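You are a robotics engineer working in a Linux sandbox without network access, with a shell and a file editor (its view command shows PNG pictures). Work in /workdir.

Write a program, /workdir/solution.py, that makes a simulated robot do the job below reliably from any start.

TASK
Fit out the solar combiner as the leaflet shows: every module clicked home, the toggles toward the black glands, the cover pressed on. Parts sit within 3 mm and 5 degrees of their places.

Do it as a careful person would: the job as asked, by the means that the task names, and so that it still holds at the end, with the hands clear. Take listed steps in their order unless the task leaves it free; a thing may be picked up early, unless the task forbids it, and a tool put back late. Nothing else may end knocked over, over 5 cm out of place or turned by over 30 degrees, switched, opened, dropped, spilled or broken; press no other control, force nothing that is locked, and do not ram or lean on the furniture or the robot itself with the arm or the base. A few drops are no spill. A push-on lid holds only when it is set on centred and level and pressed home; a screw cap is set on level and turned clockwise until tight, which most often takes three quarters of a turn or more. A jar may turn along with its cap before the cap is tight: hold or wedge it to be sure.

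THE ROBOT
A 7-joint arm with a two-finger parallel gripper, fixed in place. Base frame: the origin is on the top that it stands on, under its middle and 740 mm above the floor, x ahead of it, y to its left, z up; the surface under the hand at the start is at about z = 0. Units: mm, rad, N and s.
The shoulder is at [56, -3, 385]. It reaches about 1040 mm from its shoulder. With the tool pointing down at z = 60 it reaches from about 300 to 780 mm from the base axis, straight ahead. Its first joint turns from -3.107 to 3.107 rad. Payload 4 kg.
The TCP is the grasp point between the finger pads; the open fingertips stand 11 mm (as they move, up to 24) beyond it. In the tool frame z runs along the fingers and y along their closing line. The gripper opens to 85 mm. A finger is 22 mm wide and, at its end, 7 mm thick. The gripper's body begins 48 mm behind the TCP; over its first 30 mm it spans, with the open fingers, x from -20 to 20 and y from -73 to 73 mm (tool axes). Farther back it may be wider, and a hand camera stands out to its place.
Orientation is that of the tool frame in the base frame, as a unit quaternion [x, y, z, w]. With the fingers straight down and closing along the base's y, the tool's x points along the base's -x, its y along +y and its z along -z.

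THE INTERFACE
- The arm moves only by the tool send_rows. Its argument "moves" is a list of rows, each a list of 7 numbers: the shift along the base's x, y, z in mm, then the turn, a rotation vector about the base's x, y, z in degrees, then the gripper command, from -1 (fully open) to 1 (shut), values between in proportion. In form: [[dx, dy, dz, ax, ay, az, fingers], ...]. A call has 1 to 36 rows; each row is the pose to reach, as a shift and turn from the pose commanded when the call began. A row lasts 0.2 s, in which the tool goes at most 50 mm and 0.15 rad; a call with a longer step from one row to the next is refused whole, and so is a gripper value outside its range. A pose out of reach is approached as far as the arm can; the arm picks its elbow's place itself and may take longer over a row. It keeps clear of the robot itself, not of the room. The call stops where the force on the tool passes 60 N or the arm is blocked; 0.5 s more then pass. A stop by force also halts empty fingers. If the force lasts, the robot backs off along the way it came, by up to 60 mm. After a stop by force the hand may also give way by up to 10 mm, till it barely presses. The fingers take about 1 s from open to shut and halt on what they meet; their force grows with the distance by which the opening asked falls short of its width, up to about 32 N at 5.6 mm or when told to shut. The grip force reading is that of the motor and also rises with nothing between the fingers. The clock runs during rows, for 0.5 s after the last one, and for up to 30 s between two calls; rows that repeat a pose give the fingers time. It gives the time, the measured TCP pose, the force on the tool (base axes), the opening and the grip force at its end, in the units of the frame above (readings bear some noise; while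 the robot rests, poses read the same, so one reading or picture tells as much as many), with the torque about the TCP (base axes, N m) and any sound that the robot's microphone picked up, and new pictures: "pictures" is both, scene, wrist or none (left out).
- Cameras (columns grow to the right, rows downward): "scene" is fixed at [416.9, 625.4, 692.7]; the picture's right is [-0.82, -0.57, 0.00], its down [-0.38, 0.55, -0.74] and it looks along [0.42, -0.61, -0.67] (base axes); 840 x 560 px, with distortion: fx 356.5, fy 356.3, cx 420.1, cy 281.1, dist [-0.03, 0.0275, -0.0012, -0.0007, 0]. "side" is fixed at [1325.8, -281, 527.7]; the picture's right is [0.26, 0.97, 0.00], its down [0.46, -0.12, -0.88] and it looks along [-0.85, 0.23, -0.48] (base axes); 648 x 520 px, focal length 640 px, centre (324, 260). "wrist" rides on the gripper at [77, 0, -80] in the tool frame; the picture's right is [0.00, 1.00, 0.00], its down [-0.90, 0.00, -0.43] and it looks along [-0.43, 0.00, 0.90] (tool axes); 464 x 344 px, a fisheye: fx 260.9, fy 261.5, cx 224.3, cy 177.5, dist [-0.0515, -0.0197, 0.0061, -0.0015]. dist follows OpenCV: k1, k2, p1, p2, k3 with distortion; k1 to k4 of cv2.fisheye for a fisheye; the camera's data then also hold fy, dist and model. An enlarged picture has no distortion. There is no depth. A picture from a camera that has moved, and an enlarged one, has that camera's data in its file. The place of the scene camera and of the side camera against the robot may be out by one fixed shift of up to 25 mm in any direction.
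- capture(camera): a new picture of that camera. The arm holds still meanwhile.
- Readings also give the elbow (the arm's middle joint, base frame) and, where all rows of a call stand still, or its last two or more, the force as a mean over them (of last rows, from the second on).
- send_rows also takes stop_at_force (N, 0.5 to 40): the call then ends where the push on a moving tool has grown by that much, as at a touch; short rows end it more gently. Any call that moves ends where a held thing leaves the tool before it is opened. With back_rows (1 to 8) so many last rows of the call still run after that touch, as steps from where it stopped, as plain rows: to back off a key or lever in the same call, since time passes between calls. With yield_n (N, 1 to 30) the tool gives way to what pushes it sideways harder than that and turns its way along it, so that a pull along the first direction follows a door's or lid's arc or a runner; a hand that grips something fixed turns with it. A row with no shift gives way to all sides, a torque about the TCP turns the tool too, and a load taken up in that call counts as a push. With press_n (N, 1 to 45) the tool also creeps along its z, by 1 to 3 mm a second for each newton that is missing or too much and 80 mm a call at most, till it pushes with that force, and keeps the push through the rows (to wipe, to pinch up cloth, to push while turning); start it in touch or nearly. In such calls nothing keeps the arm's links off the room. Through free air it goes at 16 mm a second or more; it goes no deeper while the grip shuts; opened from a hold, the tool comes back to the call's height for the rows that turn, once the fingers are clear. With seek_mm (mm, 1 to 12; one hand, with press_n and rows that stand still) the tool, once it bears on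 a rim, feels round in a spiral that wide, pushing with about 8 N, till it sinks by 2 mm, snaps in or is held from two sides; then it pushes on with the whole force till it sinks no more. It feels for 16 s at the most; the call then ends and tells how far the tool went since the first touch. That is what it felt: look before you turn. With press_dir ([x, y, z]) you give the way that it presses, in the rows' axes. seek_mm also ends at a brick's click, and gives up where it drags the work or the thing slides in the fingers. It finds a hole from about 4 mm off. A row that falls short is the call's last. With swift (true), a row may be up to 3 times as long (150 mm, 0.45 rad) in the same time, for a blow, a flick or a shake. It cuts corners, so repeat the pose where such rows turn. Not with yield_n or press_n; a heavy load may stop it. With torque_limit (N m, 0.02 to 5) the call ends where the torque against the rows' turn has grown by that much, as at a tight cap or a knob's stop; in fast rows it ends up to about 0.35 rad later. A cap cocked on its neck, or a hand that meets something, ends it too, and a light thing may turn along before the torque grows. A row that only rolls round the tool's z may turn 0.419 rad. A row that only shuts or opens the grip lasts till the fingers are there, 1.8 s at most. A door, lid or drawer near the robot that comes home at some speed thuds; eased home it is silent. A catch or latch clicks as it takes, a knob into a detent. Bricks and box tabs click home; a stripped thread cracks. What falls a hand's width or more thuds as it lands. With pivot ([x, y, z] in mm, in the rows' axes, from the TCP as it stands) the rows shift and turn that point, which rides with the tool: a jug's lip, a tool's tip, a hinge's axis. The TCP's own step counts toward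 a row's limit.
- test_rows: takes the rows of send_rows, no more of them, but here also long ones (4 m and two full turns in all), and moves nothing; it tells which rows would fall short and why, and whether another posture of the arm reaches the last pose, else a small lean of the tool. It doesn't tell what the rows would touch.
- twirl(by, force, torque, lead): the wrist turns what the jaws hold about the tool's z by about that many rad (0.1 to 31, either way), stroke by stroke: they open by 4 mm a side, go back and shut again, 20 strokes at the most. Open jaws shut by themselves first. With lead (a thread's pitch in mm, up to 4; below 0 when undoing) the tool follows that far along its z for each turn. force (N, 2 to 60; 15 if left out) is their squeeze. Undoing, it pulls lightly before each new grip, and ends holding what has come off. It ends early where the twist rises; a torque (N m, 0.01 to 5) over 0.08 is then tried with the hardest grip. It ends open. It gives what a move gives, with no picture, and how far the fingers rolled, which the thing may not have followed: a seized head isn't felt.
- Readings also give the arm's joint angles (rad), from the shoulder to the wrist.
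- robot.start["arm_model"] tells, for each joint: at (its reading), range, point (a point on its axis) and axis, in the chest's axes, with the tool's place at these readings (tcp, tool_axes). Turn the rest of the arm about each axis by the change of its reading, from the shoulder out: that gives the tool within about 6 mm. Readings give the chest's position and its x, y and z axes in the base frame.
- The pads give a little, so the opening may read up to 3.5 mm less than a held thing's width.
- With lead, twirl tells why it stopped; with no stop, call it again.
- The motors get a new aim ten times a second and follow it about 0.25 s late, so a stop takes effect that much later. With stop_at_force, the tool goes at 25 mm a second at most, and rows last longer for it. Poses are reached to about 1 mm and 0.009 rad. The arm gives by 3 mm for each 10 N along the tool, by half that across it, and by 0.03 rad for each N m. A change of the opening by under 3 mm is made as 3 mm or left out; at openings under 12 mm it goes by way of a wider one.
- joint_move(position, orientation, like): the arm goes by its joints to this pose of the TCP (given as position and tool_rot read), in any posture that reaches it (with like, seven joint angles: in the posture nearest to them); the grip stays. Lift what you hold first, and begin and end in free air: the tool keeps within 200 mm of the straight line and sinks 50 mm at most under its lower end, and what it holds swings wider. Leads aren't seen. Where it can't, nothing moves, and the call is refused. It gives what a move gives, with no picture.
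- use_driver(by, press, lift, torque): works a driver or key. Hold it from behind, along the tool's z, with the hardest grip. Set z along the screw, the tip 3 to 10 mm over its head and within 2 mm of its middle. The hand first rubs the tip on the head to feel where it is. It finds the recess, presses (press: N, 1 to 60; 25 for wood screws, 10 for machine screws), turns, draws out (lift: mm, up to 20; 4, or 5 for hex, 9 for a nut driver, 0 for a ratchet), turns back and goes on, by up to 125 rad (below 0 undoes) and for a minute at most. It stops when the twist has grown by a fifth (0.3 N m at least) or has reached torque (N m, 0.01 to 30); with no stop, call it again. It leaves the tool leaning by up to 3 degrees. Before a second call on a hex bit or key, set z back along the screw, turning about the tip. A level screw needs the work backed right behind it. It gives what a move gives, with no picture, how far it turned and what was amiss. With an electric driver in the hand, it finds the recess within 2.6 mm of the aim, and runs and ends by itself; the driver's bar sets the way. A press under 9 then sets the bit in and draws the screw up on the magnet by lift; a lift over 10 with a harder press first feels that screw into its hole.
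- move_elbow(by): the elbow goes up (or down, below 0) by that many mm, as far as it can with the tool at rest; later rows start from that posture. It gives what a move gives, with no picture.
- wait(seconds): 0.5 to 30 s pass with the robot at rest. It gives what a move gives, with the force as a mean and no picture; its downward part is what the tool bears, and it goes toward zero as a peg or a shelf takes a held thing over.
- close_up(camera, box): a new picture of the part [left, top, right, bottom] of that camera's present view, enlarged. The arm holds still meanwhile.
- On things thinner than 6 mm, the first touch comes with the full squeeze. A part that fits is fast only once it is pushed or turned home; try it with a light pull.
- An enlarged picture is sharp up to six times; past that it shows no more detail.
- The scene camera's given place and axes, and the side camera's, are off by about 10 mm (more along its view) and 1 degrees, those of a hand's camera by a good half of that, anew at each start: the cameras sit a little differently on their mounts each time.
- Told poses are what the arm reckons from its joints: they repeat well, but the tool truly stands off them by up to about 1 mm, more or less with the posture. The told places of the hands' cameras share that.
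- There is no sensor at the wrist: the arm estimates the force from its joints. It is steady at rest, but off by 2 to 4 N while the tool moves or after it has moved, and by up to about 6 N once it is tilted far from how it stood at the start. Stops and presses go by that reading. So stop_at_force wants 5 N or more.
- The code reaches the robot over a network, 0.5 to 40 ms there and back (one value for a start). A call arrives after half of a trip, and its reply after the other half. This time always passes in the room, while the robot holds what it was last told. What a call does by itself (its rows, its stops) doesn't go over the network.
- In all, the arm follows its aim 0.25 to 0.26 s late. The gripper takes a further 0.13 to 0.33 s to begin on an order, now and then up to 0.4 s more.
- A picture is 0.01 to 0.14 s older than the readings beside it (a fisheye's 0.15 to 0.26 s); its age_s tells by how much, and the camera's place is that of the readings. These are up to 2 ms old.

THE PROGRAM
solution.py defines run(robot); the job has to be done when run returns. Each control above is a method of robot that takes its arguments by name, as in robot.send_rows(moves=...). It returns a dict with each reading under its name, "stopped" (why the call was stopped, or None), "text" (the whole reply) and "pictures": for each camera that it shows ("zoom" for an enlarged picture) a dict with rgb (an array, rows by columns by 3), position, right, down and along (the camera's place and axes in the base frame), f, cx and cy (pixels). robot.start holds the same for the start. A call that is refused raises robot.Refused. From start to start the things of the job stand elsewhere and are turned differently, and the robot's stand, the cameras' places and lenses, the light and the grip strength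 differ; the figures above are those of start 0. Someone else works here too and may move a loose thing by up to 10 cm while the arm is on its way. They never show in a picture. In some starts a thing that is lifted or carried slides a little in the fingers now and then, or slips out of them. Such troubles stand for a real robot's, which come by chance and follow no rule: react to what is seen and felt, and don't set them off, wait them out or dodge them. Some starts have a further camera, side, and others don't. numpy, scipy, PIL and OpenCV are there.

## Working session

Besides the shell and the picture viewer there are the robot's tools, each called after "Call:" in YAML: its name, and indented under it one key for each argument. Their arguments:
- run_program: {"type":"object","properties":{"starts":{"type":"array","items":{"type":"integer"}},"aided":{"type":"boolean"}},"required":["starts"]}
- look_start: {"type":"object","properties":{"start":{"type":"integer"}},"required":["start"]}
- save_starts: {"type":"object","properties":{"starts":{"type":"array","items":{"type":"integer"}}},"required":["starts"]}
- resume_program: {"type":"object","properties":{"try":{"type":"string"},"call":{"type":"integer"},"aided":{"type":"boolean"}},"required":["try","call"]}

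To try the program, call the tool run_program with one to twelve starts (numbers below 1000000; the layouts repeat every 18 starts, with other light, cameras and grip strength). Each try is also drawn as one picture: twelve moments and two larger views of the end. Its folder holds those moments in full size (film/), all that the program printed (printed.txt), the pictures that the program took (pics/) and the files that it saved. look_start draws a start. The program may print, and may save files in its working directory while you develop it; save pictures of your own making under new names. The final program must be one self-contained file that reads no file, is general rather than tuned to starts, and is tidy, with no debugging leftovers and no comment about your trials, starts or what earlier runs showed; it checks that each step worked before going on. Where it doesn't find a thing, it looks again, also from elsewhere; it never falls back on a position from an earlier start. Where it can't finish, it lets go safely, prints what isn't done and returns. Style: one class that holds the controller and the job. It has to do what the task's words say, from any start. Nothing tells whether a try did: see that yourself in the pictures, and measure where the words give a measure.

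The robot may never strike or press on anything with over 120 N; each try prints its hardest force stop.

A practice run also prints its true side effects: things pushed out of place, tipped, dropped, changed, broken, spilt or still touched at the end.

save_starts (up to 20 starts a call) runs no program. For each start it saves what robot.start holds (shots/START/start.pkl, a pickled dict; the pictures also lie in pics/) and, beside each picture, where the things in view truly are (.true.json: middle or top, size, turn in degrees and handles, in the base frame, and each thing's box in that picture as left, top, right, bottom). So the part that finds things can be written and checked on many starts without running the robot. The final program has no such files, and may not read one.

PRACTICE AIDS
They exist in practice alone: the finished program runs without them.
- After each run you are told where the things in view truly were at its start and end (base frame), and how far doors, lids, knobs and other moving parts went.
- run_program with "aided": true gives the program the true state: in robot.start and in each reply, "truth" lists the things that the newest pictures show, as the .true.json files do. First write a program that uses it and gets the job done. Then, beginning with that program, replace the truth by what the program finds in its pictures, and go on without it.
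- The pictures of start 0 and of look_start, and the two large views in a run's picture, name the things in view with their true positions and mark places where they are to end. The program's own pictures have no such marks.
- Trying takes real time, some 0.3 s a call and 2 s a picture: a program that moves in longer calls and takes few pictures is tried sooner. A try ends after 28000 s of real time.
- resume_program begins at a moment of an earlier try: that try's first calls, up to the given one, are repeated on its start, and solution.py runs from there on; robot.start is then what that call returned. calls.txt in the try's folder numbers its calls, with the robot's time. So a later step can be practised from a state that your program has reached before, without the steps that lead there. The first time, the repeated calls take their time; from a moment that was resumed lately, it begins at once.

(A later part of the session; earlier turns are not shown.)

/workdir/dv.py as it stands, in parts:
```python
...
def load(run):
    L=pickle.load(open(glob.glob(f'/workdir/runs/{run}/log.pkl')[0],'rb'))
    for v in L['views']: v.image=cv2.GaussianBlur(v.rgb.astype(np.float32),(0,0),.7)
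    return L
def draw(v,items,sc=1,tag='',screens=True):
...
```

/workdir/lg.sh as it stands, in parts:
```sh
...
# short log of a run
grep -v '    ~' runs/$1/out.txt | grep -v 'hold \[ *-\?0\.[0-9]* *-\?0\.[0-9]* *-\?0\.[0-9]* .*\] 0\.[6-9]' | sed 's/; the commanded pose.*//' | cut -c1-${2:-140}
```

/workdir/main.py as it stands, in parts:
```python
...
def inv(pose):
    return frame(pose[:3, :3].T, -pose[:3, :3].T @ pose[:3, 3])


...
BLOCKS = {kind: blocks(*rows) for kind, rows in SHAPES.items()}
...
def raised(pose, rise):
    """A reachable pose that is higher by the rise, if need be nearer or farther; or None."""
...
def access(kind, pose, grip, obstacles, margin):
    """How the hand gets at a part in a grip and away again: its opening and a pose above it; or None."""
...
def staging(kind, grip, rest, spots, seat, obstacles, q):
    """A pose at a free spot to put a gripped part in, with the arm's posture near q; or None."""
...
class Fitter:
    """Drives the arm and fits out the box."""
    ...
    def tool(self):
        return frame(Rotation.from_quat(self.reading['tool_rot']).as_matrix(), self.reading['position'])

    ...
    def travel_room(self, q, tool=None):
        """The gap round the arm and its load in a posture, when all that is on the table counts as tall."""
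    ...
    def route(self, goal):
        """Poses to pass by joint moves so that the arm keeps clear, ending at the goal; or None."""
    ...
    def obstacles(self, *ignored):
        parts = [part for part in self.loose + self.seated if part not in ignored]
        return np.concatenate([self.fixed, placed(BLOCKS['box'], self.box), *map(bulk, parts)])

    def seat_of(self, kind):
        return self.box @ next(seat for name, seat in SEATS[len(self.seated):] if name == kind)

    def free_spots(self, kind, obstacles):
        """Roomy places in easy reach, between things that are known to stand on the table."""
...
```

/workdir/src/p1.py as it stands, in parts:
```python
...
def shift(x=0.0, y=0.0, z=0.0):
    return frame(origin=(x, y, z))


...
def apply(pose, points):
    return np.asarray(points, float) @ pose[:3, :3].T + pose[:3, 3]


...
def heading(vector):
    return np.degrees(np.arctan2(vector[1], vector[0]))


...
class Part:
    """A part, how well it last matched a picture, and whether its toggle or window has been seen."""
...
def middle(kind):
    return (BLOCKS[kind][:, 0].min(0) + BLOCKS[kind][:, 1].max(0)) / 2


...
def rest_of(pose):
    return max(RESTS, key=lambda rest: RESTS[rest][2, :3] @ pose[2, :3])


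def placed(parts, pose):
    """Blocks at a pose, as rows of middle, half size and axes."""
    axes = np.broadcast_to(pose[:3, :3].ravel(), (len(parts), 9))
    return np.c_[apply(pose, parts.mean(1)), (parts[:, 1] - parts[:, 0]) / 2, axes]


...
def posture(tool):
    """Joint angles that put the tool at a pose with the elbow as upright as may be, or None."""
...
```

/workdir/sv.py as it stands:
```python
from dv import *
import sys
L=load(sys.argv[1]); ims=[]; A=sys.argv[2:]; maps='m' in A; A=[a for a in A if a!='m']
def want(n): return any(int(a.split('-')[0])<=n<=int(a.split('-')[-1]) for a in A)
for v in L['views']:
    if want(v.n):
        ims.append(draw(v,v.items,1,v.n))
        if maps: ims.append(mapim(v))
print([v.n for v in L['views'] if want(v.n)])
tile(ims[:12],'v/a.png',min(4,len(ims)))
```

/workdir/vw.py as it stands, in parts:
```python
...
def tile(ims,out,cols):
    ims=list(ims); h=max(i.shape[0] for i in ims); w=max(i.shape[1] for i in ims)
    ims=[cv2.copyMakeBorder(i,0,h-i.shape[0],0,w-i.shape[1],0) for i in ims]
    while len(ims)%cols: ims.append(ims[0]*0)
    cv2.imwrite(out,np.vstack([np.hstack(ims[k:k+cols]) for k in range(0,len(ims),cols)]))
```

```bash
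cd /workdir && grep -n "" runs/020_start4/out.txt | sed 's/; the commanded pose.*//' | cut -c1-130 | awk '/PICK cartr/{f=1} f' | head -110
```

```text
123:[336 571s] PICK cartr:le(426,-265)0.98* w 45 tilt 0
124:[350 602s]   hold [-1.  -0.3  0.7 -0.  -0.1 -0. ] 0.89 open 44.8
125:[350 602s] put_down left
126:[353 608s]   hold [-1.3  0.3 -0.2  0.1  1.1 -0. ] 0.93 open 44.8
127:[357 614s]   hold [ 0.1 -0.   0.1 -0.   0.  -0. ] 0.9 open 44.8
128:[363 624s] PICK cartr:le(666,-36)0.90 w 45 tilt 45
129:[378 647s]   hold [ 0.1 -0.  -0.  -0.1  0.  -0. ] 0.82 open 45.1
130:[378 647s] put_down upright
131:REFUSED joint_move it found no way there; nothing moved {'position': [637.65, -371.43, 192.57], 'like': [-0.26, 1.31, 0.0, 0.5
132:[383 661s]   hold [ 0.5 -0.2 -0.7  0.   0.4 -0. ] 0.77 open 44.8
133:[387 667s]   hold [-0.3  0.2 -0.  -0.  -0.1 -0. ] 0.79 open 44.8
134:[392 674s]   note - cartr:up(630,-385)0.60 +
135:[396 683s]   note - + cartr:ov(631,-386)0.83
136:[396 683s] inspect cartr:le(532,-19)0.81
137:[399 688s]   note - + cartr:le(531,-21)0.82
138:[402 695s]   note - + cartr:le(532,-18)0.86
139:[405 699s]   note - + cartr:le(533,-20)0.92*
140:[405 699s] PICK cartr:le(533,-20)0.92* w 45 tilt 45
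141:[419 728s]   hold [-1.1 -0.  -1.1 -0.1 -0.  -0. ] 0.93 open 44.8
142:[419 728s] put_down upright
143:[423 741s]   hold [-1.  -0.2 -1.3  0.  -0.6  0.1] 0.89 open 44.8
144:[427 747s]   hold [-0.1 -0.  -0.  -0.  -0.   0. ] 0.9 open 44.8
145:[433 759s] PICK cartr:up(666,-33)0.85 w 45 tilt 0
146:[448 780s]   hold [-0.5 -0.6 -1.1  0.  -1.4 -0. ] 0.78 open 44.8
147:[448 780s] push_home
148:[451 785s]   hold [-0.7 -0.1 -0.8  0.1 -1.   0. ] 0.8 open 44.8
149:[454 790s]   hold [ 0.1 -0.2 -0.3  0.   0.1  0. ] 0.78 open 44.8
150:[456 792s]     ~ [ 0.4 -0.1  6.7  0.1  0.1 -0. ] F [ 2.9 -0.2  0.8] M [0.2 0.2 0. ]  
151:[457 794s]     ~ [-0.7 -0.1  4.   0.   0.2 -0. ] F [ 1.2 -0.9 -0.4] M [0.1 0.2 0.1] stopped in row 5: the force on the tool ch
152:[458 795s]     ~ [-0.6 -0.2  4.   0.   0.3  0.1] F [ 1.1 -0.9  3.2] M [0.1 0.2 0.1]  
153:[459 796s]     ~ [-0.9 -0.2  3.8 -0.2  0.8  0.1] F [ 0.3 -1.6  8.2] M [0.1 0.3 0.1]  
154:[460 798s]     ~ [-0.9 -0.2  3.  -0.1  0.9 -0. ] F [-0.  -0.  11.6] M [0.1 0.3 0.1]  
155:[461 799s]     ~ [ 0.3  0.  -2.  -0.2  0.8  0.3] F [-1.1 -3.   5.5] M [0.  0.3 0.1]  snap
156:[462 800s]     ~ [ 0.5  0.  -2.  -0.2  0.7  0.3] F [ 0.1 -1.6 -0.4] M [0.1 0.2 0. ]  
157:[463 801s]     ~ [ 0.7 -0.1 -1.  -0.2  0.4  0.3] F [ 1.8 -0.9 -6.6] M [0.1 0.1 0. ]  
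158:[464 802s]     ~ [ 0.6 -0.2 -0.8 -0.1  0.6  0.3] F [ 2.9 -0.2  0.3] M [0.1 0.  0. ]  
159:[465 803s]     ~ [ 0.9 -0.1 -1.8 -0.1  0.6  0.3] F [ 0.5 -1.5 -0.7] M [0.1 0.1 0.1]  
160:[466 808s] SEATED cartridge
161:[466 808s] inspect cartr:ov(631,-386)0.76
162:[469 813s]   note - + cartr:up(632,-385)0.91*
163:[469 813s] PICK cartr:up(632,-385)0.91* w 45 tilt 0
164:[483 835s]   hold [-1.8 -0.3 -3.1  0.  -2.5 -0. ] 0.81 open 45.1
165:[483 835s] push_home
166:[486 840s]   hold [-0.3  0.2  0.1  0.1 -0.1  0.1] 0.76 open 45.1
167:[489 844s]   hold [ 0.1 -0.1  0.   0.   0.1 -0. ] 0.84 open 45.1
168:[490 846s]     ~ [ 4.6 -0.1 37.9  0.1  0.2  0.3] F [ 2.2 -0.8  1.3] M [ 0.2  0.3 -0. ] stopped in row 1: the force on the tool
169:[491 847s]     ~ [-0.3 -0.8 36.9  0.1  0.7 -0.1] F [ 1.6 -1.1 -1.7] M [0.3 0.4 0. ] stopped in row 2: the force on the tool ch
170:Trouble: the hand did not get through (stopped in row 2: the force on the tool changed by as much as was asked
171:[496 852s]   hold [-2.2 -0.2  1.1  0.   4.5 -0. ] 0.84 open 44.8
172:[496 852s] put_down upright
173:[499 856s]   hold [ 0.1 -0.1 -0.  -0.   0.   0.1] 0.79 open 44.8
174:[503 863s]   hold [-0.1  0.2 -0.1 -0.  -0.1 -0. ] 0.79 open 44.8
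175:[509 873s] PICK cartr:up(664,-34)0.92* w 45 tilt 0
176:[523 892s]   hold [-0.7  0.1 -1.   0.   1.2  0. ] 0.86 open 44.8
177:[523 892s] push_home
178:[526 896s]   hold [ 0.   0.1 -0.9  0.1 -2.7 -0. ] 0.86 open 44.8
179:[529 900s]   hold [ 0.1 -0.1 -0.3  0.  -0.1  0. ] 0.87 open 44.8
180:[531 903s]     ~ [ 0.8 -0.1  6.1  0.1 -0.  -0.1] F [ 3.1 -0.8  0.2] M [-0.   0.1  0. ]  
181:[532 904s]     ~ [-0.3 -0.2  4.6  0.1  0.1 -0.3] F [ 1.8 -0.5 -1. ] M [-0.   0.1 -0. ] stopped in row 4: the force on the tool
182:[536 908s]   hold [-0.1  0.   0.3  0.  -0.1  0. ] 0.87 open 44.8
183:[538 911s]     ~ [ 0.  -0.1  6.8  0.  -0.2  0.4] F [ 2.3 -1.6 -0.3] M [ 0.1  0.1 -0. ]  
184:[539 912s]     ~ [-0.2 -0.   5.   0.  -0.2  0.3] F [ 1.2 -1.1 -1.3] M [ 0.1  0.1 -0.1] stopped in row 5: the force on the tool
185:[540 913s]     ~ [-0.3 -0.2  6.6 -0.4 -0.2 -0.1] F [ 2.3 -1.8 -5.3] M [ 0.   0.  -0.1]  
186:[543 916s]   hold [-0.1 -0.1  0.2 -0.1 -0.   0. ] 0.83 open 44.8
187:[545 919s]     ~ [ 0.7 -0.3  6.4 -0.5 -0.1 -0.1] F [ 4.  -3.4 -1.4] M [ 0.   0.3 -0. ]  
188:[546 920s]     ~ [-0.1 -0.2  5.2 -0.5 -0.  -0.1] F [ 1.9 -2.2 -1.9] M [ 0.   0.3 -0. ] stopped in row 4: the force on the tool
189:[550 924s]   hold [ 0.1 -0.1  0.   0.  -0.1  0. ] 0.85 open 44.8
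190:[552 927s]     ~ [-0.2 -0.3  6.5  0.3 -0.   0.1] F [ 2.5 -1.7 -0.3] M [-0.   0.1  0.1]  
191:[553 928s]     ~ [-0.4 -0.3  5.2  0.3 -0.  -0.1] F [ 1.3 -1.  -1.3] M [0.  0.1 0. ] stopped in row 5: the force on the tool ch
192:[557 932s]   hold [ 0.3 -0.1  0.   0.   0.   0. ] 0.82 open 44.8
193:[559 935s]     ~ [ 1.4 -0.2  6.7  0.2 -0.   0.1] F [ 2.4 -1.6  0.6] M [-0.2 -0.   0.1]  
194:[560 936s]     ~ [ 0.3 -0.5  5.3  0.2  0.1 -0. ] F [ 0.6 -0.5 -0.3] M [-0.1 -0.   0.1] stopped in row 5: the force on the tool
195:Trouble: the cartridge did not click home.
196:[567 945s]   hold [-0.   0.1 -0.1 -0.   0.1  0. ] 0.85 open 44.8
197:[567 945s] put_down upright
198:[570 950s]   hold [-0.9  0.2 -0.7  0.  -0.3 -0. ] 0.87 open 44.8
199:[574 956s]   hold [ 0.3 -0.2  0.2  0.  -0.   0. ] 0.83 open 44.8
200:[580 967s] PICK cartr:up(629,-383)0.91* w 45 tilt 0
201:[594 986s]   hold [-1.1 -0.3 -1.6  0.  -1.6 -0. ] 0.87 open 45.1
202:[594 986s] push_home
203:[597 991s]   hold [ 0.3 -0.2  0.1  0.   0.  -0. ] 0.76 open 45.1
204:[600 995s]   hold [-0.   0.2 -0.3  0.   0.   0. ] 0.82 open 45.1
205:[602 998s]     ~ [ 0.8  0.   6.3 -0.  -0.1 -0.2] F [ 3.2 -1.6  0.8] M [0.2 0.3 0.1]  
206:[603 1000s]     ~ [-0.1 -0.2  4.9 -0.  -0.1 -0.2] F [ 1.8 -1.4 -0.4] M [0.1 0.3 0.1] stopped in row 5: the force on the tool c
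207:[607 1004s]   hold [-0.1 -0.3  0.2 -0.   0.  -0. ] 0.84 open 45.1
208:[609 1006s]     ~ [ 0.5 -0.6  6.3 -0.1 -0.2  0.2] F [ 3.5 -2.   0.9] M [0.  0.  0.1]  
209:[610 1008s]     ~ [-0.5 -0.4  5.3 -0.2  0.   0. ] F [ 0.8 -1.3  0. ] M [0.  0.1 0. ] stopped in row 4: the force on the tool c
210:[611 1009s]     ~ [-0.2 -0.2  6.7  0.1 -0.1  0. ] F [ 2.3 -2.8 -3.8] M [ 0.  -0.   0.1]  
211:[614 1012s]   hold [ 0.3  0.1  0.1 -0.  -0.  -0. ] 0.84 open 44.8
212:[616 1014s]     ~ [ 0.7 -0.2  6.6 -0.1 -0.1  0.2] F [ 3.5 -3.5  1.5] M [-0.1  0.1  0.2]  
213:[617 1016s]     ~ [ 0.1 -0.3  5.1 -0.1  0.   0.1] F [ 2.1 -3.   0.8] M [-0.   0.3  0.1] stopped in row 5: the force on the too
214:[618 1017s]     ~ [ 0.1 -0.1  6.7 -0.1 -0.2  0.3] F [ 1.9 -6.3 -3.2] M [-0.3  0.3  0.2]  
215:[621 1020s]   hold [ 0.   0.2 -0.1  0.  -0.   0. ] 0.8 open 44.8
216:[623 1022s]     ~ [ 0.8 -0.2  6.3  0.3 -0.3  0.2] F [ 3.  -1.2  1.1] M [-0.2  0.1  0.2]  
217:[624 1024s]     ~ [ 0.  -0.3  5.3  0.4 -0.1  0.1] F [ 1.5  0.6 -0.3] M [-0.2  0.1  0.2] stopped in row 5: the force on the too
218:[628 1028s]   hold [-0.2 -0.   0.3 -0.   0.1  0. ] 0.8 open 44.8
219:[630 1030s]     ~ [ 1.1 -0.3  6.9 -0.2  0.1  0. ] F [ 2.1 -3.1 -0.6] M [0.1 0.2 0.1]  
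220:[631 1032s]     ~ [ 0.5 -0.3  5.3 -0.1  0.2  0. ] F [ 1.2 -1.6 -0.8] M [0.1 0.3 0.1] stopped in row 4: the force on the tool c
221:Trouble: the cartridge did not click home.
222:[638 1041s]   hold [-0.1 -0.  -0.1  0.  -0.1 -0. ] 0.84 open 44.8
223:[638 1041s] put_down upright
224:[641 1044s]   hold [-0.4  0.1 -0.5  0.1  0.  -0. ] 0.84 open 44.8
225:[645 1050s]   hold [-0.3  0.  -0.2  0.   0.1 -0. ] 0.88 open 44.8
226:[651 1061s] PICK cartr:up(665,-33)0.85* w 45 tilt 0
227:[665 1080s]   hold [-1.2 -0.3 -2.5 -0.1 -1.2 -0. ] 0.85 open 44.8
228:[665 1080s] push_home
229:[668 1084s]   hold [ 0.3 -0.1  0.3 -0.  -0.1 -0.1] 0.81 open 44.8
230:[671 1088s]   hold [-0.   0.  -0.2  0.  -0.3 -0. ] 0.81 open 44.8
231:[673 1091s]     ~ [ 0.7 -0.2  5.5 -0.1 -0.3  0.1] F [ 2.6 -0.2 -1.3] M [-0.1  0.3  0.2]  
232:[674 1092s]     ~ [-0.2 -0.   4.7  0.  -0.1  0.1] F [ 2.3  0.3 -0.8] M [-0.   0.3  0.2] stopped in row 4: the force on the too
```

View /workdir/start0/pics/000_scene.png

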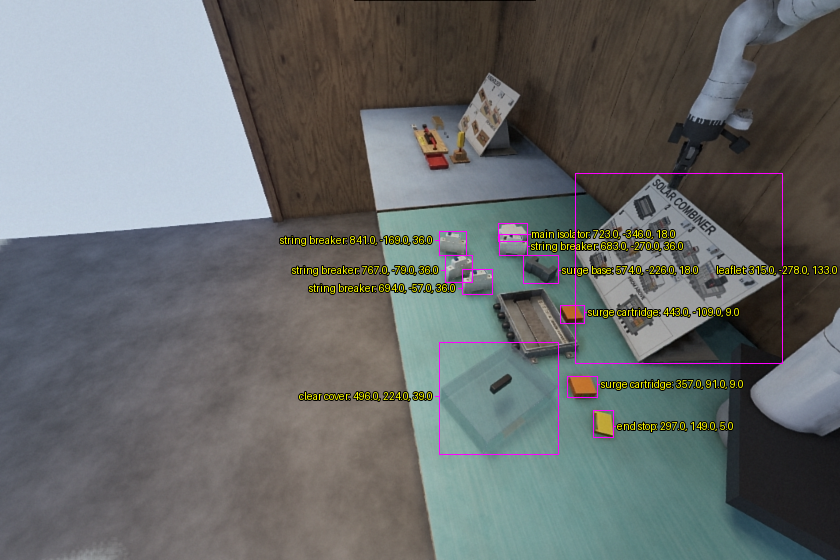

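```bash
cd /workdir && ls -t v | head -80; ls runs; grep -n "" runs/020_start4/out.txt | sed 's/; the commanded pose.*//' | cut -c1-130 | tail -75 | grep -v "hold \["
```

```text
a.png
b.png
t.png
m3.png
m2.png
m1.png
002_start1
003_start14
004_start14
005_start14
006_start14
007_start14
008_start14
009_start14
011_start10
011_start14
012_start0
012_start10
012_start13
012_start16
012_start19
012_start22
012_start23
012_start24
012_start3
012_start6
012_start7
012_start9
013_start13
014_start13
015_start8
016_start8
017_start8
018_start8
019_start8
020_start0
020_start1
020_start2
020_start4
299:[851 1320s] put_down upright
302:[864 1341s] PICK cartr:up(629,-384)0.94* w 45 tilt 0
304:[878 1361s] push_home
307:[886 1373s]     ~ [ 0.8 -0.1  6.1  0.1  0.1 -0.1] F [ 1.5 -1.6  0. ] M [ 0.1  0.1 -0. ]  
308:[887 1375s]     ~ [-0.4 -0.1  4.5  0.1  0.1 -0.2] F [ 0.6 -1.  -1.2] M [-0.   0.1  0. ] stopped in row 5: the force on the too
309:[888 1376s]     ~ [-0.2 -0.3  6.6 -0.   0.1  0.1] F [ 0.1 -0.8 -4.3] M [-0.   0.1 -0. ]  
311:[893 1382s]     ~ [ 0.7 -0.2  5.9  0.1 -0.1  0.1] F [ 2.6 -0.5  0.5] M [-0.  -0.1  0.1]  
312:[894 1383s]     ~ [-0.8 -0.3  4.3  0.  -0.1  0. ] F [ 1.2 -0.2  0. ] M [0. 0. 0.] stopped in row 5: the force on the tool chan
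313:[895 1384s]     ~ [-0.8 -0.3  4.3  0.   0.1  0.1] F [ 1.2 -0.4  3.9] M [0.1 0.1 0. ]  
314:[896 1386s]     ~ [-0.8 -0.3  4.  -0.1  0.3  0.1] F [1.9 0.2 9.5] M [0.  0.1 0. ]  
315:[897 1387s]     ~ [-0.7 -0.5  3.4 -0.3  0.5  0.1] F [ 0.5 -0.9 11.8] M [0.  0.2 0. ]  
316:[898 1388s]     ~ [-0.9 -0.5  2.8 -0.4  0.8  0.1] F [-0.2 -1.1 14.2] M [-0.   0.2  0.1]  
317:[899 1389s]     ~ [ 0.2 -0.4 -1.7 -0.2  0.6  0.2] F [-0.1 -2.3  9.7] M [-0.   0.2  0.1]  snap
318:[900 1390s]     ~ [ 0.3 -0.3 -1.7 -0.2  0.5  0.2] F [-0.1 -1.1 -2.6] M [0.  0.1 0.1]  
319:[901 1391s]     ~ [ 0.2 -0.6 -1.5 -0.3  0.4  0.3] F [ 1.5  0.1 -8.4] M [0.  0.1 0.1]  
320:[902 1392s]     ~ [ 0.3 -0.5 -1.5 -0.3  0.4  0.3] F [ 1.8  0.1 -3.9] M [0.1 0.1 0.1]  
321:[903 1393s]     ~ [ 0.3 -0.3 -1.2 -0.2  0.6  0.2] F [ 0.6 -0.1  0. ] M [-0.   0.1 -0. ]  
322:[904 1398s] SEATED cartridge
323:[904 1398s] inspect end s:le(442,68)0.84
324:[907 1401s]   note - + end s:le(442,70)0.92
325:[907 1401s] PICK end s:le(442,70)0.92 w 45 tilt 5
327:[921 1428s] put_down left
330:[934 1449s] PICK end s:le(666,-35)0.91 w 45 tilt 45
332:[950 1483s] put_down upright
333:Trouble: no free way for the arm.
335:[955 1488s] put_down left
336:Trouble: no free way for the arm.
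338:[960 1492s] put_down left
339:Trouble: no free way for the arm.
341:[965 1496s] put_down left
342:Trouble: no free way for the arm.
344:[970 1501s] put_down left
345:Trouble: no free way for the arm.
347:[975 1505s] put_down left
348:Trouble: no free way for the arm.
350:[980 1510s] put_down left
351:Trouble: no free way for the arm.
353:[985 1514s] put_down left
354:Trouble: no free way for the arm.
356:[990 1518s] put_down left
357:Trouble: no free way for the arm.
359:[995 1523s] put_down left
360:Trouble: no free way for the arm.
362:[1000 1527s] put_down left
363:Trouble: no free way for the arm.
365:[1005 1532s] put_down left
366:Trouble: no free way for the arm.
367:Traceback (most recent call last):
368:  File "/workdir/dev1.py", line 52, in run
369:    try: d.fit_out()
370:         ~~~~~~~~~^^
371:  File "/workdir/main.py", line 1336, in fit_out
372:    raise Trouble(f'the {kind} could not be fitted')
373:main.Trouble: the end stop could not be fitted
```

```bash
cd /workdir && ls runs/002_start1/pics runs/003_start14/pics | head -40; ls pics | head; ls shots | head -30; cat shots/0/pics/*scene*.true.json | head -c 2500; cat lay.py; cat vw.py
```

```text
runs/002_start1/pics:
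000_scene.json
000_scene.png
000_side.json
000_side.png
000_wrist.json
000_wrist.png

runs/003_start14/pics:
000_scene.json
000_scene.png
000_side.json
000_side.png
000_wrist.json
000_wrist.png
001_zoom.json
001_zoom.png
002_zoom.json
002_zoom.png
003_zoom.json
003_zoom.png
004_zoom.json
004_zoom.png
005_zoom.json
005_zoom.png
006_zoom.json
006_zoom.png
007_zoom.json
007_zoom.png
008_zoom.json
008_zoom.png
009_zoom.json
009_zoom.png
010_zoom.json
010_zoom.png
0
1
10
11
12
13
14
15
16
17
18
19
2
20
21
22
23
24
25
26
27
28
29
3
30
31
32
33
34
35
{"time_s": 0.0, "things": [{"name": "string breaker", "centre": [694.0, -57.0, 36.0], "size": [18.0, 80.0, 71.0], "yaw": 139.0, "tilt": 0, "foot_top_z": [0.0, 71.0], "box": [462, 269, 492, 294]}, {"name": "string breaker", "centre": [767.0, -79.0, 36.0], "size": [18.0, 80.0, 71.0], "yaw": 155.0, "tilt": 0, "foot_top_z": [0.0, 71.0], "box": [445, 255, 472, 282]}, {"name": "string breaker", "centre": [683.0, -270.0, 36.0], "size": [18.0, 80.0, 71.0], "yaw": 119.0, "tilt": 0, "foot_top_z": [0.0, 71.0], "box": [499, 234, 527, 255]}, {"name": "string breaker", "centre": [841.0, -169.0, 36.0], "size": [18.0, 80.0, 71.0], "yaw": 112.0, "tilt": 0, "foot_top_z": [0.0, 71.0], "box": [439, 231, 466, 255]}, {"name": "main isolator", "centre": [723.0, -346.0, 18.0], "size": [36.0, 80.0, 71.0], "yaw": -42.0, "tilt": 90, "foot_top_z": [0.0, 36.0], "box": [498, 223, 527, 241]}, {"name": "surge base", "centre": [574.0, -226.0, 18.0], "size": [36.0, 80.0, 44.0], "yaw": 77.0, "tilt": 90, "foot_top_z": [0.0, 36.0], "box": [523, 255, 558, 283]}, {"name": "surge cartridge", "centre": [443.0, -109.0, 9.0], "size": [18.0, 45.0, 42.0], "yaw": -140.0, "tilt": 90, "foot_top_z": [0.0, 18.0], "box": [560, 305, 584, 323]}, {"name": "surge cartridge", "centre":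 [357.0, 91.0, 9.0], "size": [18.0, 45.0, 42.0], "yaw": -54.0, "tilt": 90, "foot_top_z": [0.0, 18.0], "box": [567, 376, 597, 397]}, {"name": "end stop", "centre": [297.0, 149.0, 5.0], "size": [9.0, 45.0, 33.0], "yaw": -161.0, "tilt": 90, "foot_top_z": [0.0, 9.0], "box": [593, 410, 613, 437]}, {"name": "clear cover", "centre": [496.0, 224.0, 39.0], "size": [196.0, 136.0, 77.0], "yaw": -110.0, "tilt": 0, "foot_top_z": [0.0, 77.0], "box": [439, 342, 558, 454]}, {"name": "leaflet", "centre": [315.0, -278.0, 133.0], "size": [420.0, 193.0, 265.0], "yaw": 127.0, "tilt": 0, "foot_top_z": [0.0, 265.0], "box": [575, 173, 782, 363]}]}import glob,json,pickle
from main import *
NAME={'string breaker':'breaker','main isolator':'isolator','surge base':'surge base','surge cartridge':'cartridge','end stop':'end stop','clear cover':'cover'}
def pose_of(t,flip=0):
    k=NAME[t['name']]
    if t['tilt']<45: return resting(k,'upright',t['yaw'],t['centre'])
    return resting(k,'left',t['yaw']+180+flip,t['centre'])
def layout(k):
    T=[]
    for f in sorted(glob.glob(f'/workdir/shots/{k}/pics/*.true.json'))+sorted(glob.glob(f'/workdir/shots/{k+18}/pics/*.true.json')):
        j=json.load(open(f)); j=j if isinstance(j,list) else j['things']
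        for t in j:
            if not any(u['name']==t['name'] and np.linalg.norm(np.subtract(u['centre'],t['centre']))<20 for u in T): T.append(t)
    return T
import pickle,cv2,numpy as np
def M(L,idx,out,cols,sc=1):
    ims=[cv2.resize(L[i]['pic']['rgb'][...,::-1].copy(),None,fx=sc,fy=sc,interpolation=cv2.INTER_CUBIC) for i in idx]
    for i,im in zip(idx,ims): cv2.putText(im,str(i),(5,20),0,0.7,(0,255,255),2)
    tile(ims,out,cols)
def tile(ims,out,cols):
    ims=list(ims); h=max(i.shape[0] for i in ims); w=max(i.shape[1] for i in ims)
    ims=[cv2.copyMakeBorder(i,0,h-i.shape[0],0,w-i.shape[1],0) for i in ims]
    while len(ims)%cols: ims.append(ims[0]*0)
    cv2.imwrite(out,np.vstack([np.hstack(ims[k:k+cols]) for k in range(0,len(ims),cols)]))
```

```bash
cd /workdir && python3 -c "
from vw import *
import glob
f=sorted(glob.glob('runs/003_start14/pics/*zoom.png'))
ims=[cv2.resize(cv2.imread(x),(260,200)) for x in f]
for i,im in enumerate(ims): cv2.putText(im,str(i+1),(5,20),0,0.7,(0,255,255),2)
tile(ims,'v/a.png',5)
"
```

```text
(no output)
```

View /workdir/v/a.png

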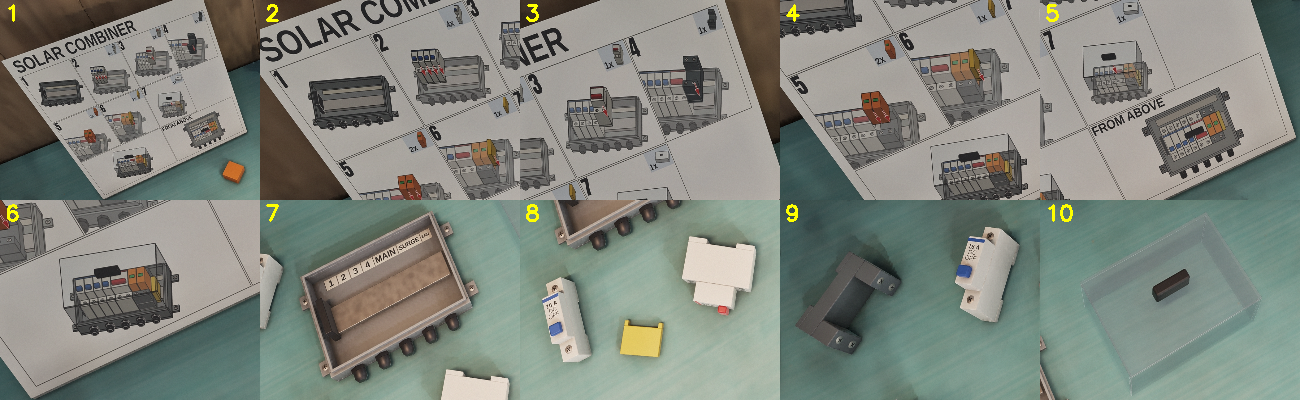

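```bash
cd /workdir && python3 sv.py 020_start2 419-426 m; grep -n REFUSED runs/020_start*/out.txt | cut -c1-330 | head -12; grep -c REFUSED runs/020_start*/out.txt; sed -n 948,956p runs/020_start4/calls.txt | cut -c1-300
```

```text
[419, 423, 426]
runs/020_start1/out.txt:103:REFUSED joint_move it found no way there; nothing moved {'position': [697.06, 210.98, 267.26], 'like': [0.59, 0.79, 0.0, 1.38, 0.89, 0.84, 1.45], 'orientation': [0.24, 0.91, -0.09, 0.33]} from [-0.188, 0.833, 0.01, 1.894, 1.079, -0.609, -0.487] [695.7, 32.8, 180.7]
runs/020_start1/out.txt:104:REFUSED joint_move it found no way there; nothing moved {'position': [739.2, 105.23, 183.58], 'like': [0.2, 0.81, 0.0, 1.64, 0.99, 0.11, 0.48], 'orientation': [0.65, 0.69, 0.22, 0.22]} from [-0.188, 0.833, 0.01, 1.894, 1.079, -0.609, -0.487] [695.7, 32.8, 180.7]
runs/020_start1/out.txt:136:REFUSED joint_move it found no way there; nothing moved {'position': [87.83, 308.39, 257.44], 'like': [1.61, 0.3, 0.0, 2.07, 0.17, 0.9, -2.42], 'orientation': [0.94, -0.34, 0.08, 0.03]} from [0.635, 1.227, 0.049, 1.164, 1.091, 1.225, -2.33] [691.6, 119.9, 139.6]
runs/020_start1/out.txt:137:REFUSED joint_move it found no way there; nothing moved {'position': [87.83, 308.39, 257.44], 'like': [1.61, 0.3, 0.0, 2.07, 0.17, 0.9, -2.42], 'orientation': [0.94, -0.34, 0.08, 0.03]} from [1.136, 0.763, 0.049, 1.618, 0.616, 1.056, -2.361] [408.5, 332.4, 204.4]
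runs/020_start1/out.txt:138:REFUSED joint_move it found no way there; nothing moved {'position': [87.83, 308.39, 257.44], 'like': [1.61, 0.3, 0.0, 2.07, 0.17, 0.9, -2.42], 'orientation': [0.94, -0.34, 0.08, 0.03]} from [1.382, 0.529, 0.035, 1.845, 0.387, 0.977, -2.384] [238.7, 350.0, 234.0]
runs/020_start1/out.txt:139:REFUSED joint_move it found no way there; nothing moved {'position': [159.9, 335.68, 246.53], 'like': [1.5, 0.41, 0.02, 1.96, 0.28, 0.94, -2.4], 'orientation': [0.92, -0.36, 0.13, 0.04]} from [1.382, 0.529, 0.035, 1.845, 0.387, 0.977, -2.384] [238.7, 350.0, 234.0]
runs/020_start1/out.txt:140:REFUSED joint_move it found no way there; nothing moved {'position': [104.07, 322.08, 257.44], 'like': [1.52, 0.35, 0.0, 1.99, 0.12, 0.95, -2.65], 'orientation': [0.86, -0.5, 0.08, 0.04]} from [1.382, 0.529, 0.035, 1.845, 0.387, 0.977, -2.384] [238.7, 350.0, 234.0]
runs/020_start1/out.txt:141:REFUSED joint_move it found no way there; nothing moved {'position': [104.07, 322.08, 257.44], 'like': [1.52, 0.35, 0.0, 1.99, 0.12, 0.95, -2.65], 'orientation': [0.86, -0.5, 0.08, 0.04]} from [1.443, 0.435, 0.003, 1.923, 0.264, 0.963, -2.529] [169.9, 338.5, 245.7]
runs/020_start1/out.txt:142:REFUSED joint_move it found no way there; nothing moved {'position': [137.4, 331.08, 251.34], 'like': [1.48, 0.39, 0.0, 1.96, 0.19, 0.96, -2.59], 'orientation': [0.88, -0.47, 0.1, 0.04]} from [1.443, 0.435, 0.003, 1.923, 0.264, 0.963, -2.529] [169.9, 338.5, 245.7]
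runs/020_start1/out.txt:143:REFUSED joint_move it found no way there; nothing moved {'position': [137.4, 331.08, 251.34], 'like': [1.48, 0.39, 0.0, 1.96, 0.19, 0.96, -2.59], 'orientation': [0.88, -0.47, 0.1, 0.04]} from [1.456, 0.414, -0.003, 1.941, 0.232, 0.96, -2.562] [154.4, 334.6, 248.1]
runs/020_start4/out.txt:79:REFUSED joint_move it found no way there; nothing moved {'position': [664.95, -59.36, 228.07], 'like': [0.31, 1.09, 0.0, 1.07, 0.9, 1.46, 0.92], 'orientation': [0.63, 0.63, -0.33, 0.33]} from [-0.293, 1.058, 0.009, 1.203, 0.679, 1.105, -2.126] [563.0, -336.5, 137.8]
runs/020_start4/out.txt:104:REFUSED joint_move it found no way there; nothing moved {'position': [627.61, -385.06, 137.45], 'like': [-0.81, 0.96, 0.0, 1.54, -1.36, 0.5, -1.14], 'orientation': [-0.0, 0.94, 0.0, 0.34]} from [-0.492, 1.07, 0.0, 1.222, -1.382, 0.524, 1.847] [826.2, -236.8, 180.2]
runs/020_start0/out.txt:0
runs/020_start1/out.txt:10
runs/020_start2/out.txt:0
runs/020_start4/out.txt:3
948 1482.0 s send_rows
949 1483.0 s wait
950 1483.0 s close_up
951 1484.5 s send_rows
952 1485.5 s send_rows
953 1486.4 s send_rows
954 1487.5 s wait
955 1487.5 s close_up
956 1489.0 s send_rows
```

View /workdir/v/a.png

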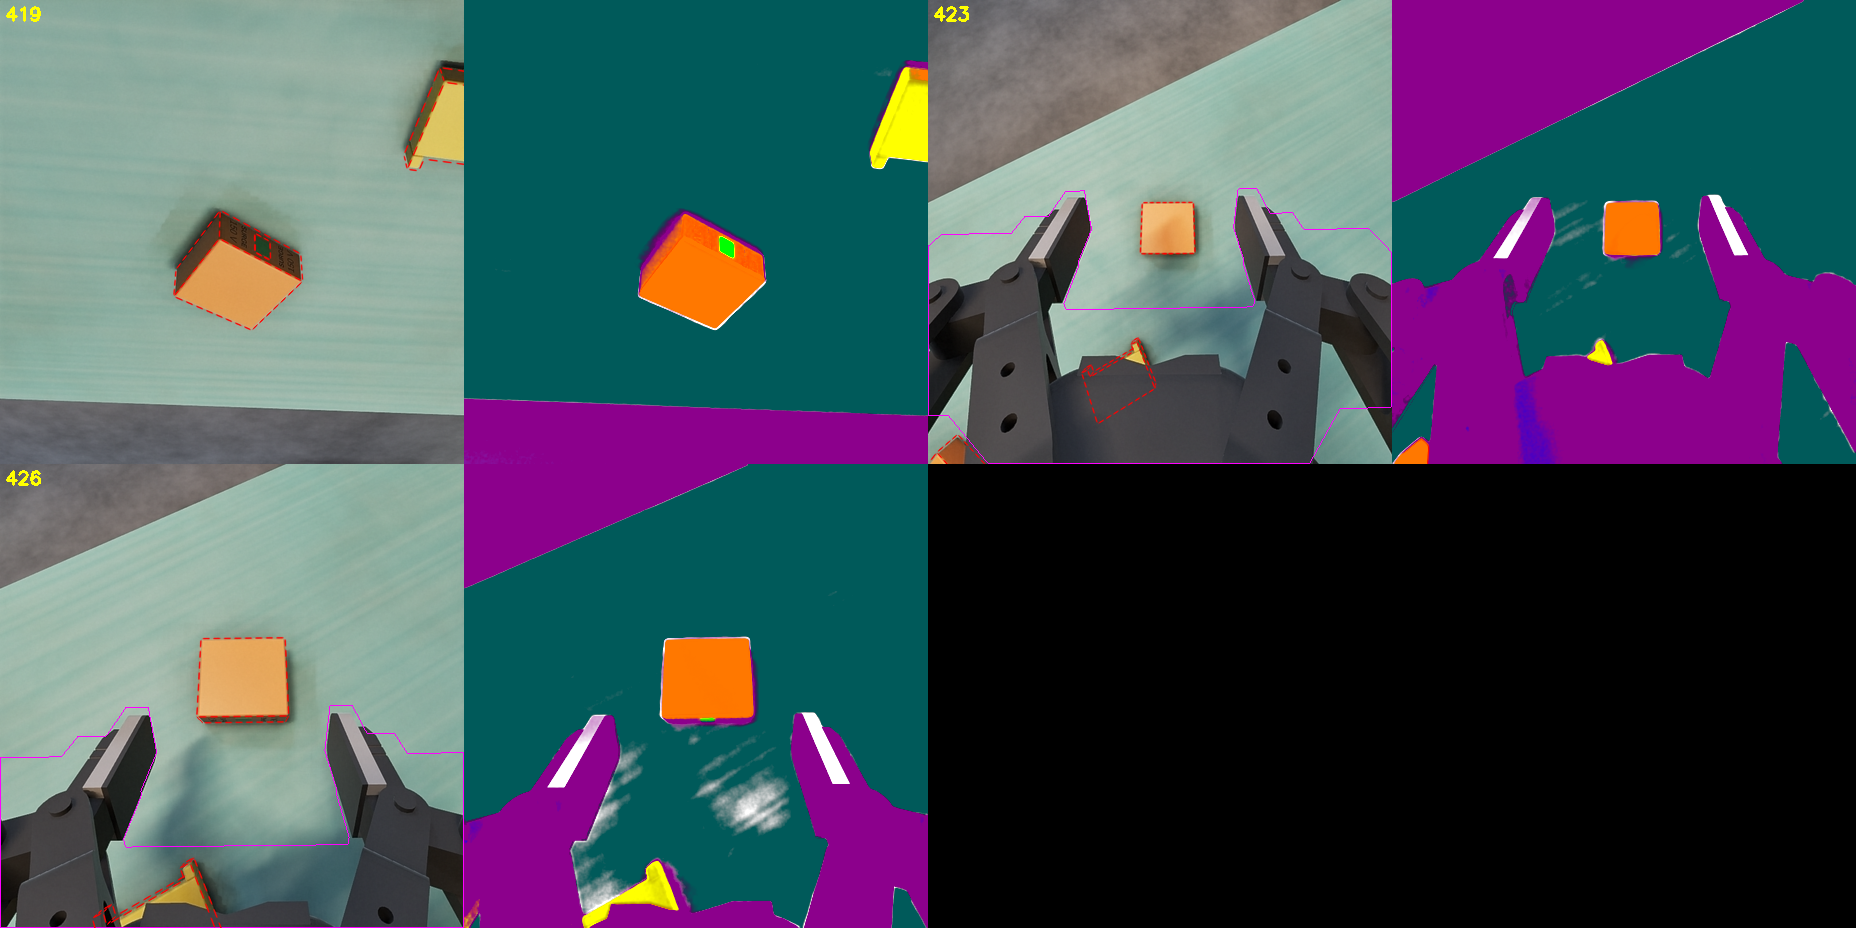

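```bash
cd /workdir && cat > off.py <<'E'
from dv import *
def fitter(L,n):
    v=[v for v in L['views'] if v.n<=n][-1]
    f=Fitter.__new__(Fitter); f.box=L['box']; f.fixed=L['fixed']; f.leaflet=L['leaflet']; f.area=L['area']; f.mount=L['mount']
    f.loose=[Part(*k) for k in v.known]; f.seated=[Part(*k) for k in v.seated]; f.hints=[]
    f.held=v.held and Part(*v.held); f.aim=v.tool
    q=getattr(v,'q',None); q=posture(v.tool) if q is None else q
    f.reading={'tool_rot':Rotation.from_matrix(v.tool[:3,:3]).as_quat(),'position':v.tool[:3,3],'joint angles':q}
    return f,v
E
cat > t9.py <<'E'
from off import *
L=load('020_start4'); f,v=fitter(L,950)
print(v.n,f.joints,f.tool, f.travel_room(f.joints))
kind=f.held.kind; ob=f.obstacles(); grip=SimpleNamespace(pose=inv(f.held.pose),width=45)
origin=shift(z=-110)@f.tool@f.held.pose
spots=f.free_spots(kind,np.r_[ob,placed(BLOCKS[kind],origin)])
for rest in ('upright','left'):
    st=staging(kind,grip,rest,spots,f.seat_of(kind),ob,f.joints)
    way=access(kind,st,grip,ob,0); print(way.above,posture(way.above),f.travel_room(posture(way.above)))
    print(f.route(way.above))
    for r in (50,130,240): print([None if x is None else posture(x) for x in (raised(f.aim,r),raised(way.above,r))])
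    print([round(f.travel_room(q)) for q in np.linspace(f.joints,posture(way.above),12)])
E
python3 t9.py
```

```text
950 [ 0.2   0.87  0.    1.97 -1.   -0.59  0.35] [[  0.61  -0.5    0.61 654.9 ]
 [ -0.36  -0.86  -0.35 -28.7 ]
 [  0.7   -0.    -0.71 134.4 ]
 [  0.     0.     0.     1.  ]] 29.43482225480463Traceback (most recent call last):
  File "/workdir/t9.py", line 9, in <module>
    way=access(kind,st,grip,ob,0); print(way.above,posture(way.above),f.travel_room(posture(way.above)))
  File "/workdir/main.py", line 749, in access
    tool = pose @ grip.pose
           ~~~~~^~~~~~~~~~~
ValueError: matmul: Input operand 0 does not have enough dimensions (has 0, gufunc core with signature (n?,k),(k,m?)->(n?,m?) requires 1)
```

```bash
cd /workdir && cat > t9.py <<'E'
from off import *
L=load('020_start4'); f,v=fitter(L,950)
kind=f.held.kind; ob=f.obstacles(); grip=SimpleNamespace(pose=inv(f.held.pose),width=45)
o=[w for w in L['views'] if w.n<950 and w.held is None][-1]; origin=[p for k,p in o.items if k==kind][0]
print(rest_of(origin),apply(origin,middle(kind)),f.held.pose, f.box[:3,3],heading(f.box[:3,0]))
spots=f.free_spots(kind,np.r_[ob,placed(BLOCKS[kind],origin)]); print(spots)
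for rest in ('upright','left',None):
    st=staging(kind,grip,rest,spots,f.seat_of(kind),ob,f.joints) if rest else origin
    if st is None: print(rest,None); continue
    way=access(kind,st,grip,ob,0); print(rest,way.above[:3,3],posture(way.above),f.travel_room(posture(way.above)))
    print(f.route(way.above))
    for r in (50,130,240): print([None if x is None else posture(x) for x in (raised(f.aim,r),raised(way.above,r))])
    print([round(f.travel_room(q)) for q in np.linspace(f.joints,posture(way.above),12)])
E
python3 t9.py; sed -n 325,336p runs/020_start4/out.txt
```

```text
left [666.54 -34.45   4.44] [[ 0.71 -0.   -0.71  6.25]
 [-0.   -1.    0.   -0.22]
 [-0.71 -0.   -0.71 34.86]
 [ 0.    0.    0.    1.  ]] [ 514.07 -167.02   -0.57] 134.9245083214954
[(490, 70), (630, -385), (560, 35), (560, -385), (455, -315), (665, -315), (420, 105), (385, -245), (420, 35), (700, -140)]
upright None
left [479.02  76.09 134.76] [ 0.97  0.88  0.39  2.36 -0.99 -0.54 -0.3 ] 29.835967010805234
None
[array([ 0.2 ,  0.75,  0.  ,  1.97,  1.97,  0.53, -2.59]), array([ 0.34,  0.72, -0.47,  2.36,  1.78,  1.04, -2.9 ])]
[array([ 0.2 ,  0.58,  0.  ,  1.94,  1.59,  0.48, -2.15]), array([ 0.68,  0.41,  0.  ,  2.31,  1.49,  0.72, -2.53])]
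[array([ 0.2 ,  0.38,  0.  ,  1.8 ,  1.04,  0.57, -1.52]), array([ 0.68,  0.14,  0.  ,  2.15,  1.07,  0.85, -1.95])]
[29, 24, 19, 16, 14, 13, 13, 14, 17, 20, 24, 30]
None [655.6 -28.3 134.7] [ 0.2   0.88  0.    1.97 -1.01 -0.59  0.36] 29.77913491745467
[(array([[  0.61,  -0.51,   0.61, 655.6 ],
       [ -0.36,  -0.86,  -0.36, -28.3 ],
       [  0.71,  -0.  ,  -0.71, 134.7 ],
       [  0.  ,   0.  ,   0.  ,   1.  ]]), array([ 0.2 ,  0.88,  0.  ,  1.97, -1.01, -0.59,  0.36]))]
[array([ 0.2 ,  0.75,  0.  ,  1.97,  1.97,  0.53, -2.59]), array([ 0.2 ,  0.75,  0.  ,  1.97,  1.97,  0.54, -2.59])]
[array([ 0.2 ,  0.58,  0.  ,  1.94,  1.59,  0.48, -2.15]), array([ 0.2 ,  0.58,  0.  ,  1.93,  1.59,  0.49, -2.15])]
[array([ 0.2 ,  0.38,  0.  ,  1.8 ,  1.04,  0.57, -1.52]), array([ 0.2 ,  0.39,  0.  ,  1.8 ,  1.04,  0.58, -1.53])]
[29, 29, 29, 30, 30, 30, 30, 30, 30, 30, 30, 30]
[907 1401s] PICK end s:le(442,70)0.92 w 45 tilt 5
[921 1428s]   hold [ 0.2 -0.1  0.  -0.  -0.1  0. ] 0.78 open 44.8
[921 1428s] put_down left
[924 1432s]   hold [-0.3 -0.5  0.9 -0.  -0.7  0. ] 0.79 open 44.8
[928 1438s]   hold [-0.2 -0.2  0.1 -0.   0.   0. ] 0.76 open 44.8
[934 1449s] PICK end s:le(666,-35)0.91 w 45 tilt 45
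[950 1483s]   hold [ 0.3 -0.1 -0.  -0.  -0.1 -0. ] 0.77 open 44.8
[950 1483s] put_down upright
Trouble: no free way for the arm.
[955 1488s]   hold [-0.2 -0.1  0.1 -0.   0.   0. ] 0.84 open 44.8
[955 1488s] put_down left
Trouble: no free way for the arm.
```

```bash
cd /workdir && python3 - <<'E'
from dv import *
L=load('020_start4'); ims=[]
for v in L['views']:
    if 476<=v.n<=496 or v.n in(529,):
        ims.append(cv2.resize(draw(v,v.items+v.seated[-2:],1,v.n),(400,400)))
        if v.held: print(v.n,np.round((inv(L['box'])@v.tool@v.held[1])[:3,3],1))
tile(ims,'v/a.png',3)
E
```

```text
483 [-237.7   71.3  110.2]
486 [ 62.8  -0.6 129. ]
489 [63.6 -0.3 67.1]
496 [ 59.2  -0.1 111. ]
529 [62.3 -0.4 63.7]
```

View /workdir/v/a.png

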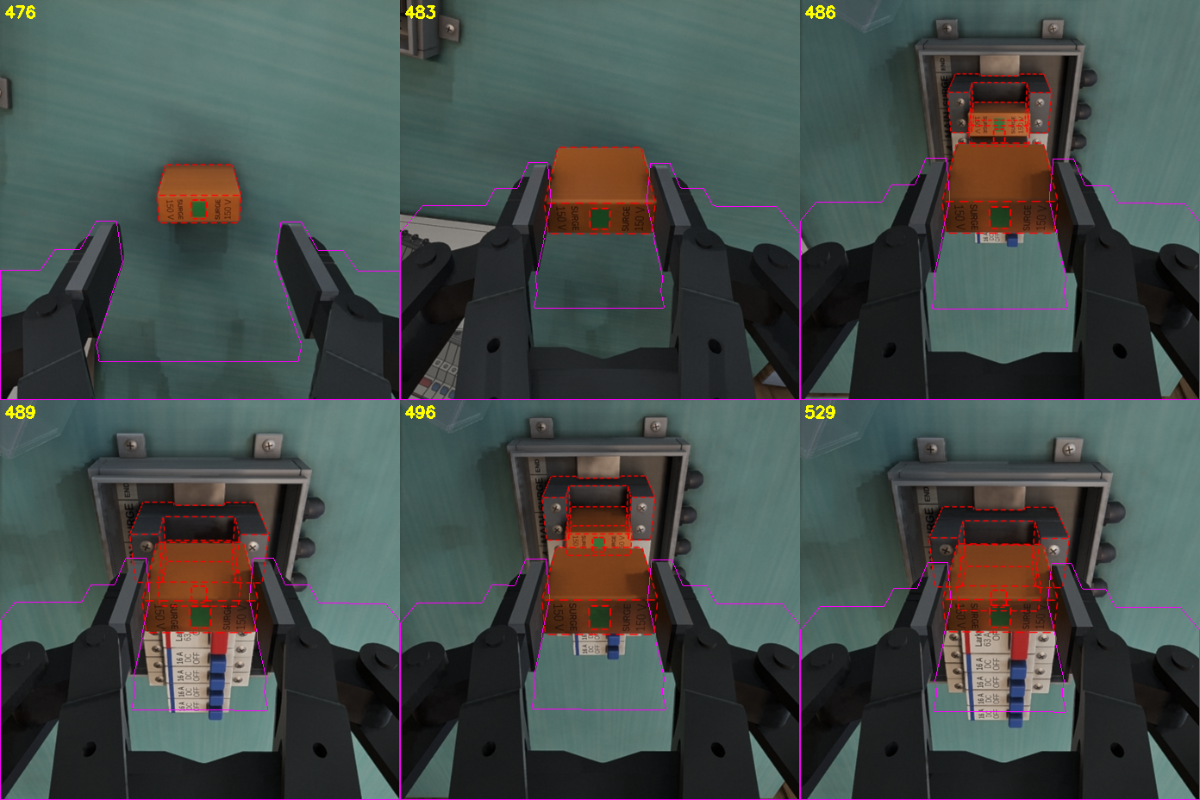

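```bash
cd /workdir && python3 - <<'E'
from dv import *
L=load('020_start4'); ims=[]
for v in L['views']:
    if v.n in(486,526):
        h=v.rgb.shape[0]; print(v.rgb.shape)
        a=draw(v,v.seated[-2:],3,v.n,False); b=draw(v,[],3,v.n,False)
        s=(slice(int(.1*3*h),int(.5*3*h)),slice(int(.3*3*h),int(.7*3*h)))
        ims+=[a[s],b[s]]
tile(ims,'v/a.png',2)
for v in L['views']:
    if v.n in(486,526,907,950): print(v.n,[(t['name'][:12],np.round(apply(inv(L['box']),t['centre']),1),t['yaw'],t['tilt']) for t in v.truth or [] if 'cartr' in t['name']])
E
```

```text
(464, 464, 3)
(464, 464, 3)
486 [('surge cartri', array([48.1,  0.1, 52.6]), 135.0, 12), ('surge cartri', array([ 66.4,   0.1, 153.6]), 135.0, 2)]
526 [('surge cartri', array([43.2,  0.8, 50.6]), 135.0, 0), ('surge cartri', array([ 64.3,  -0.6, 152.6]), 135.0, 1)]
907 [('surge cartri', array([43.2,  0.8, 51.6]), 135.0, 0), ('surge cartri', array([62.3,  0.1, 51.6]), 135.0, 2)]
950 [('surge cartri', array([43.2,  0.8, 51.6]), 135.0, 0), ('surge cartri', array([62.3,  0.1, 51.6]), 135.0, 2)]
```

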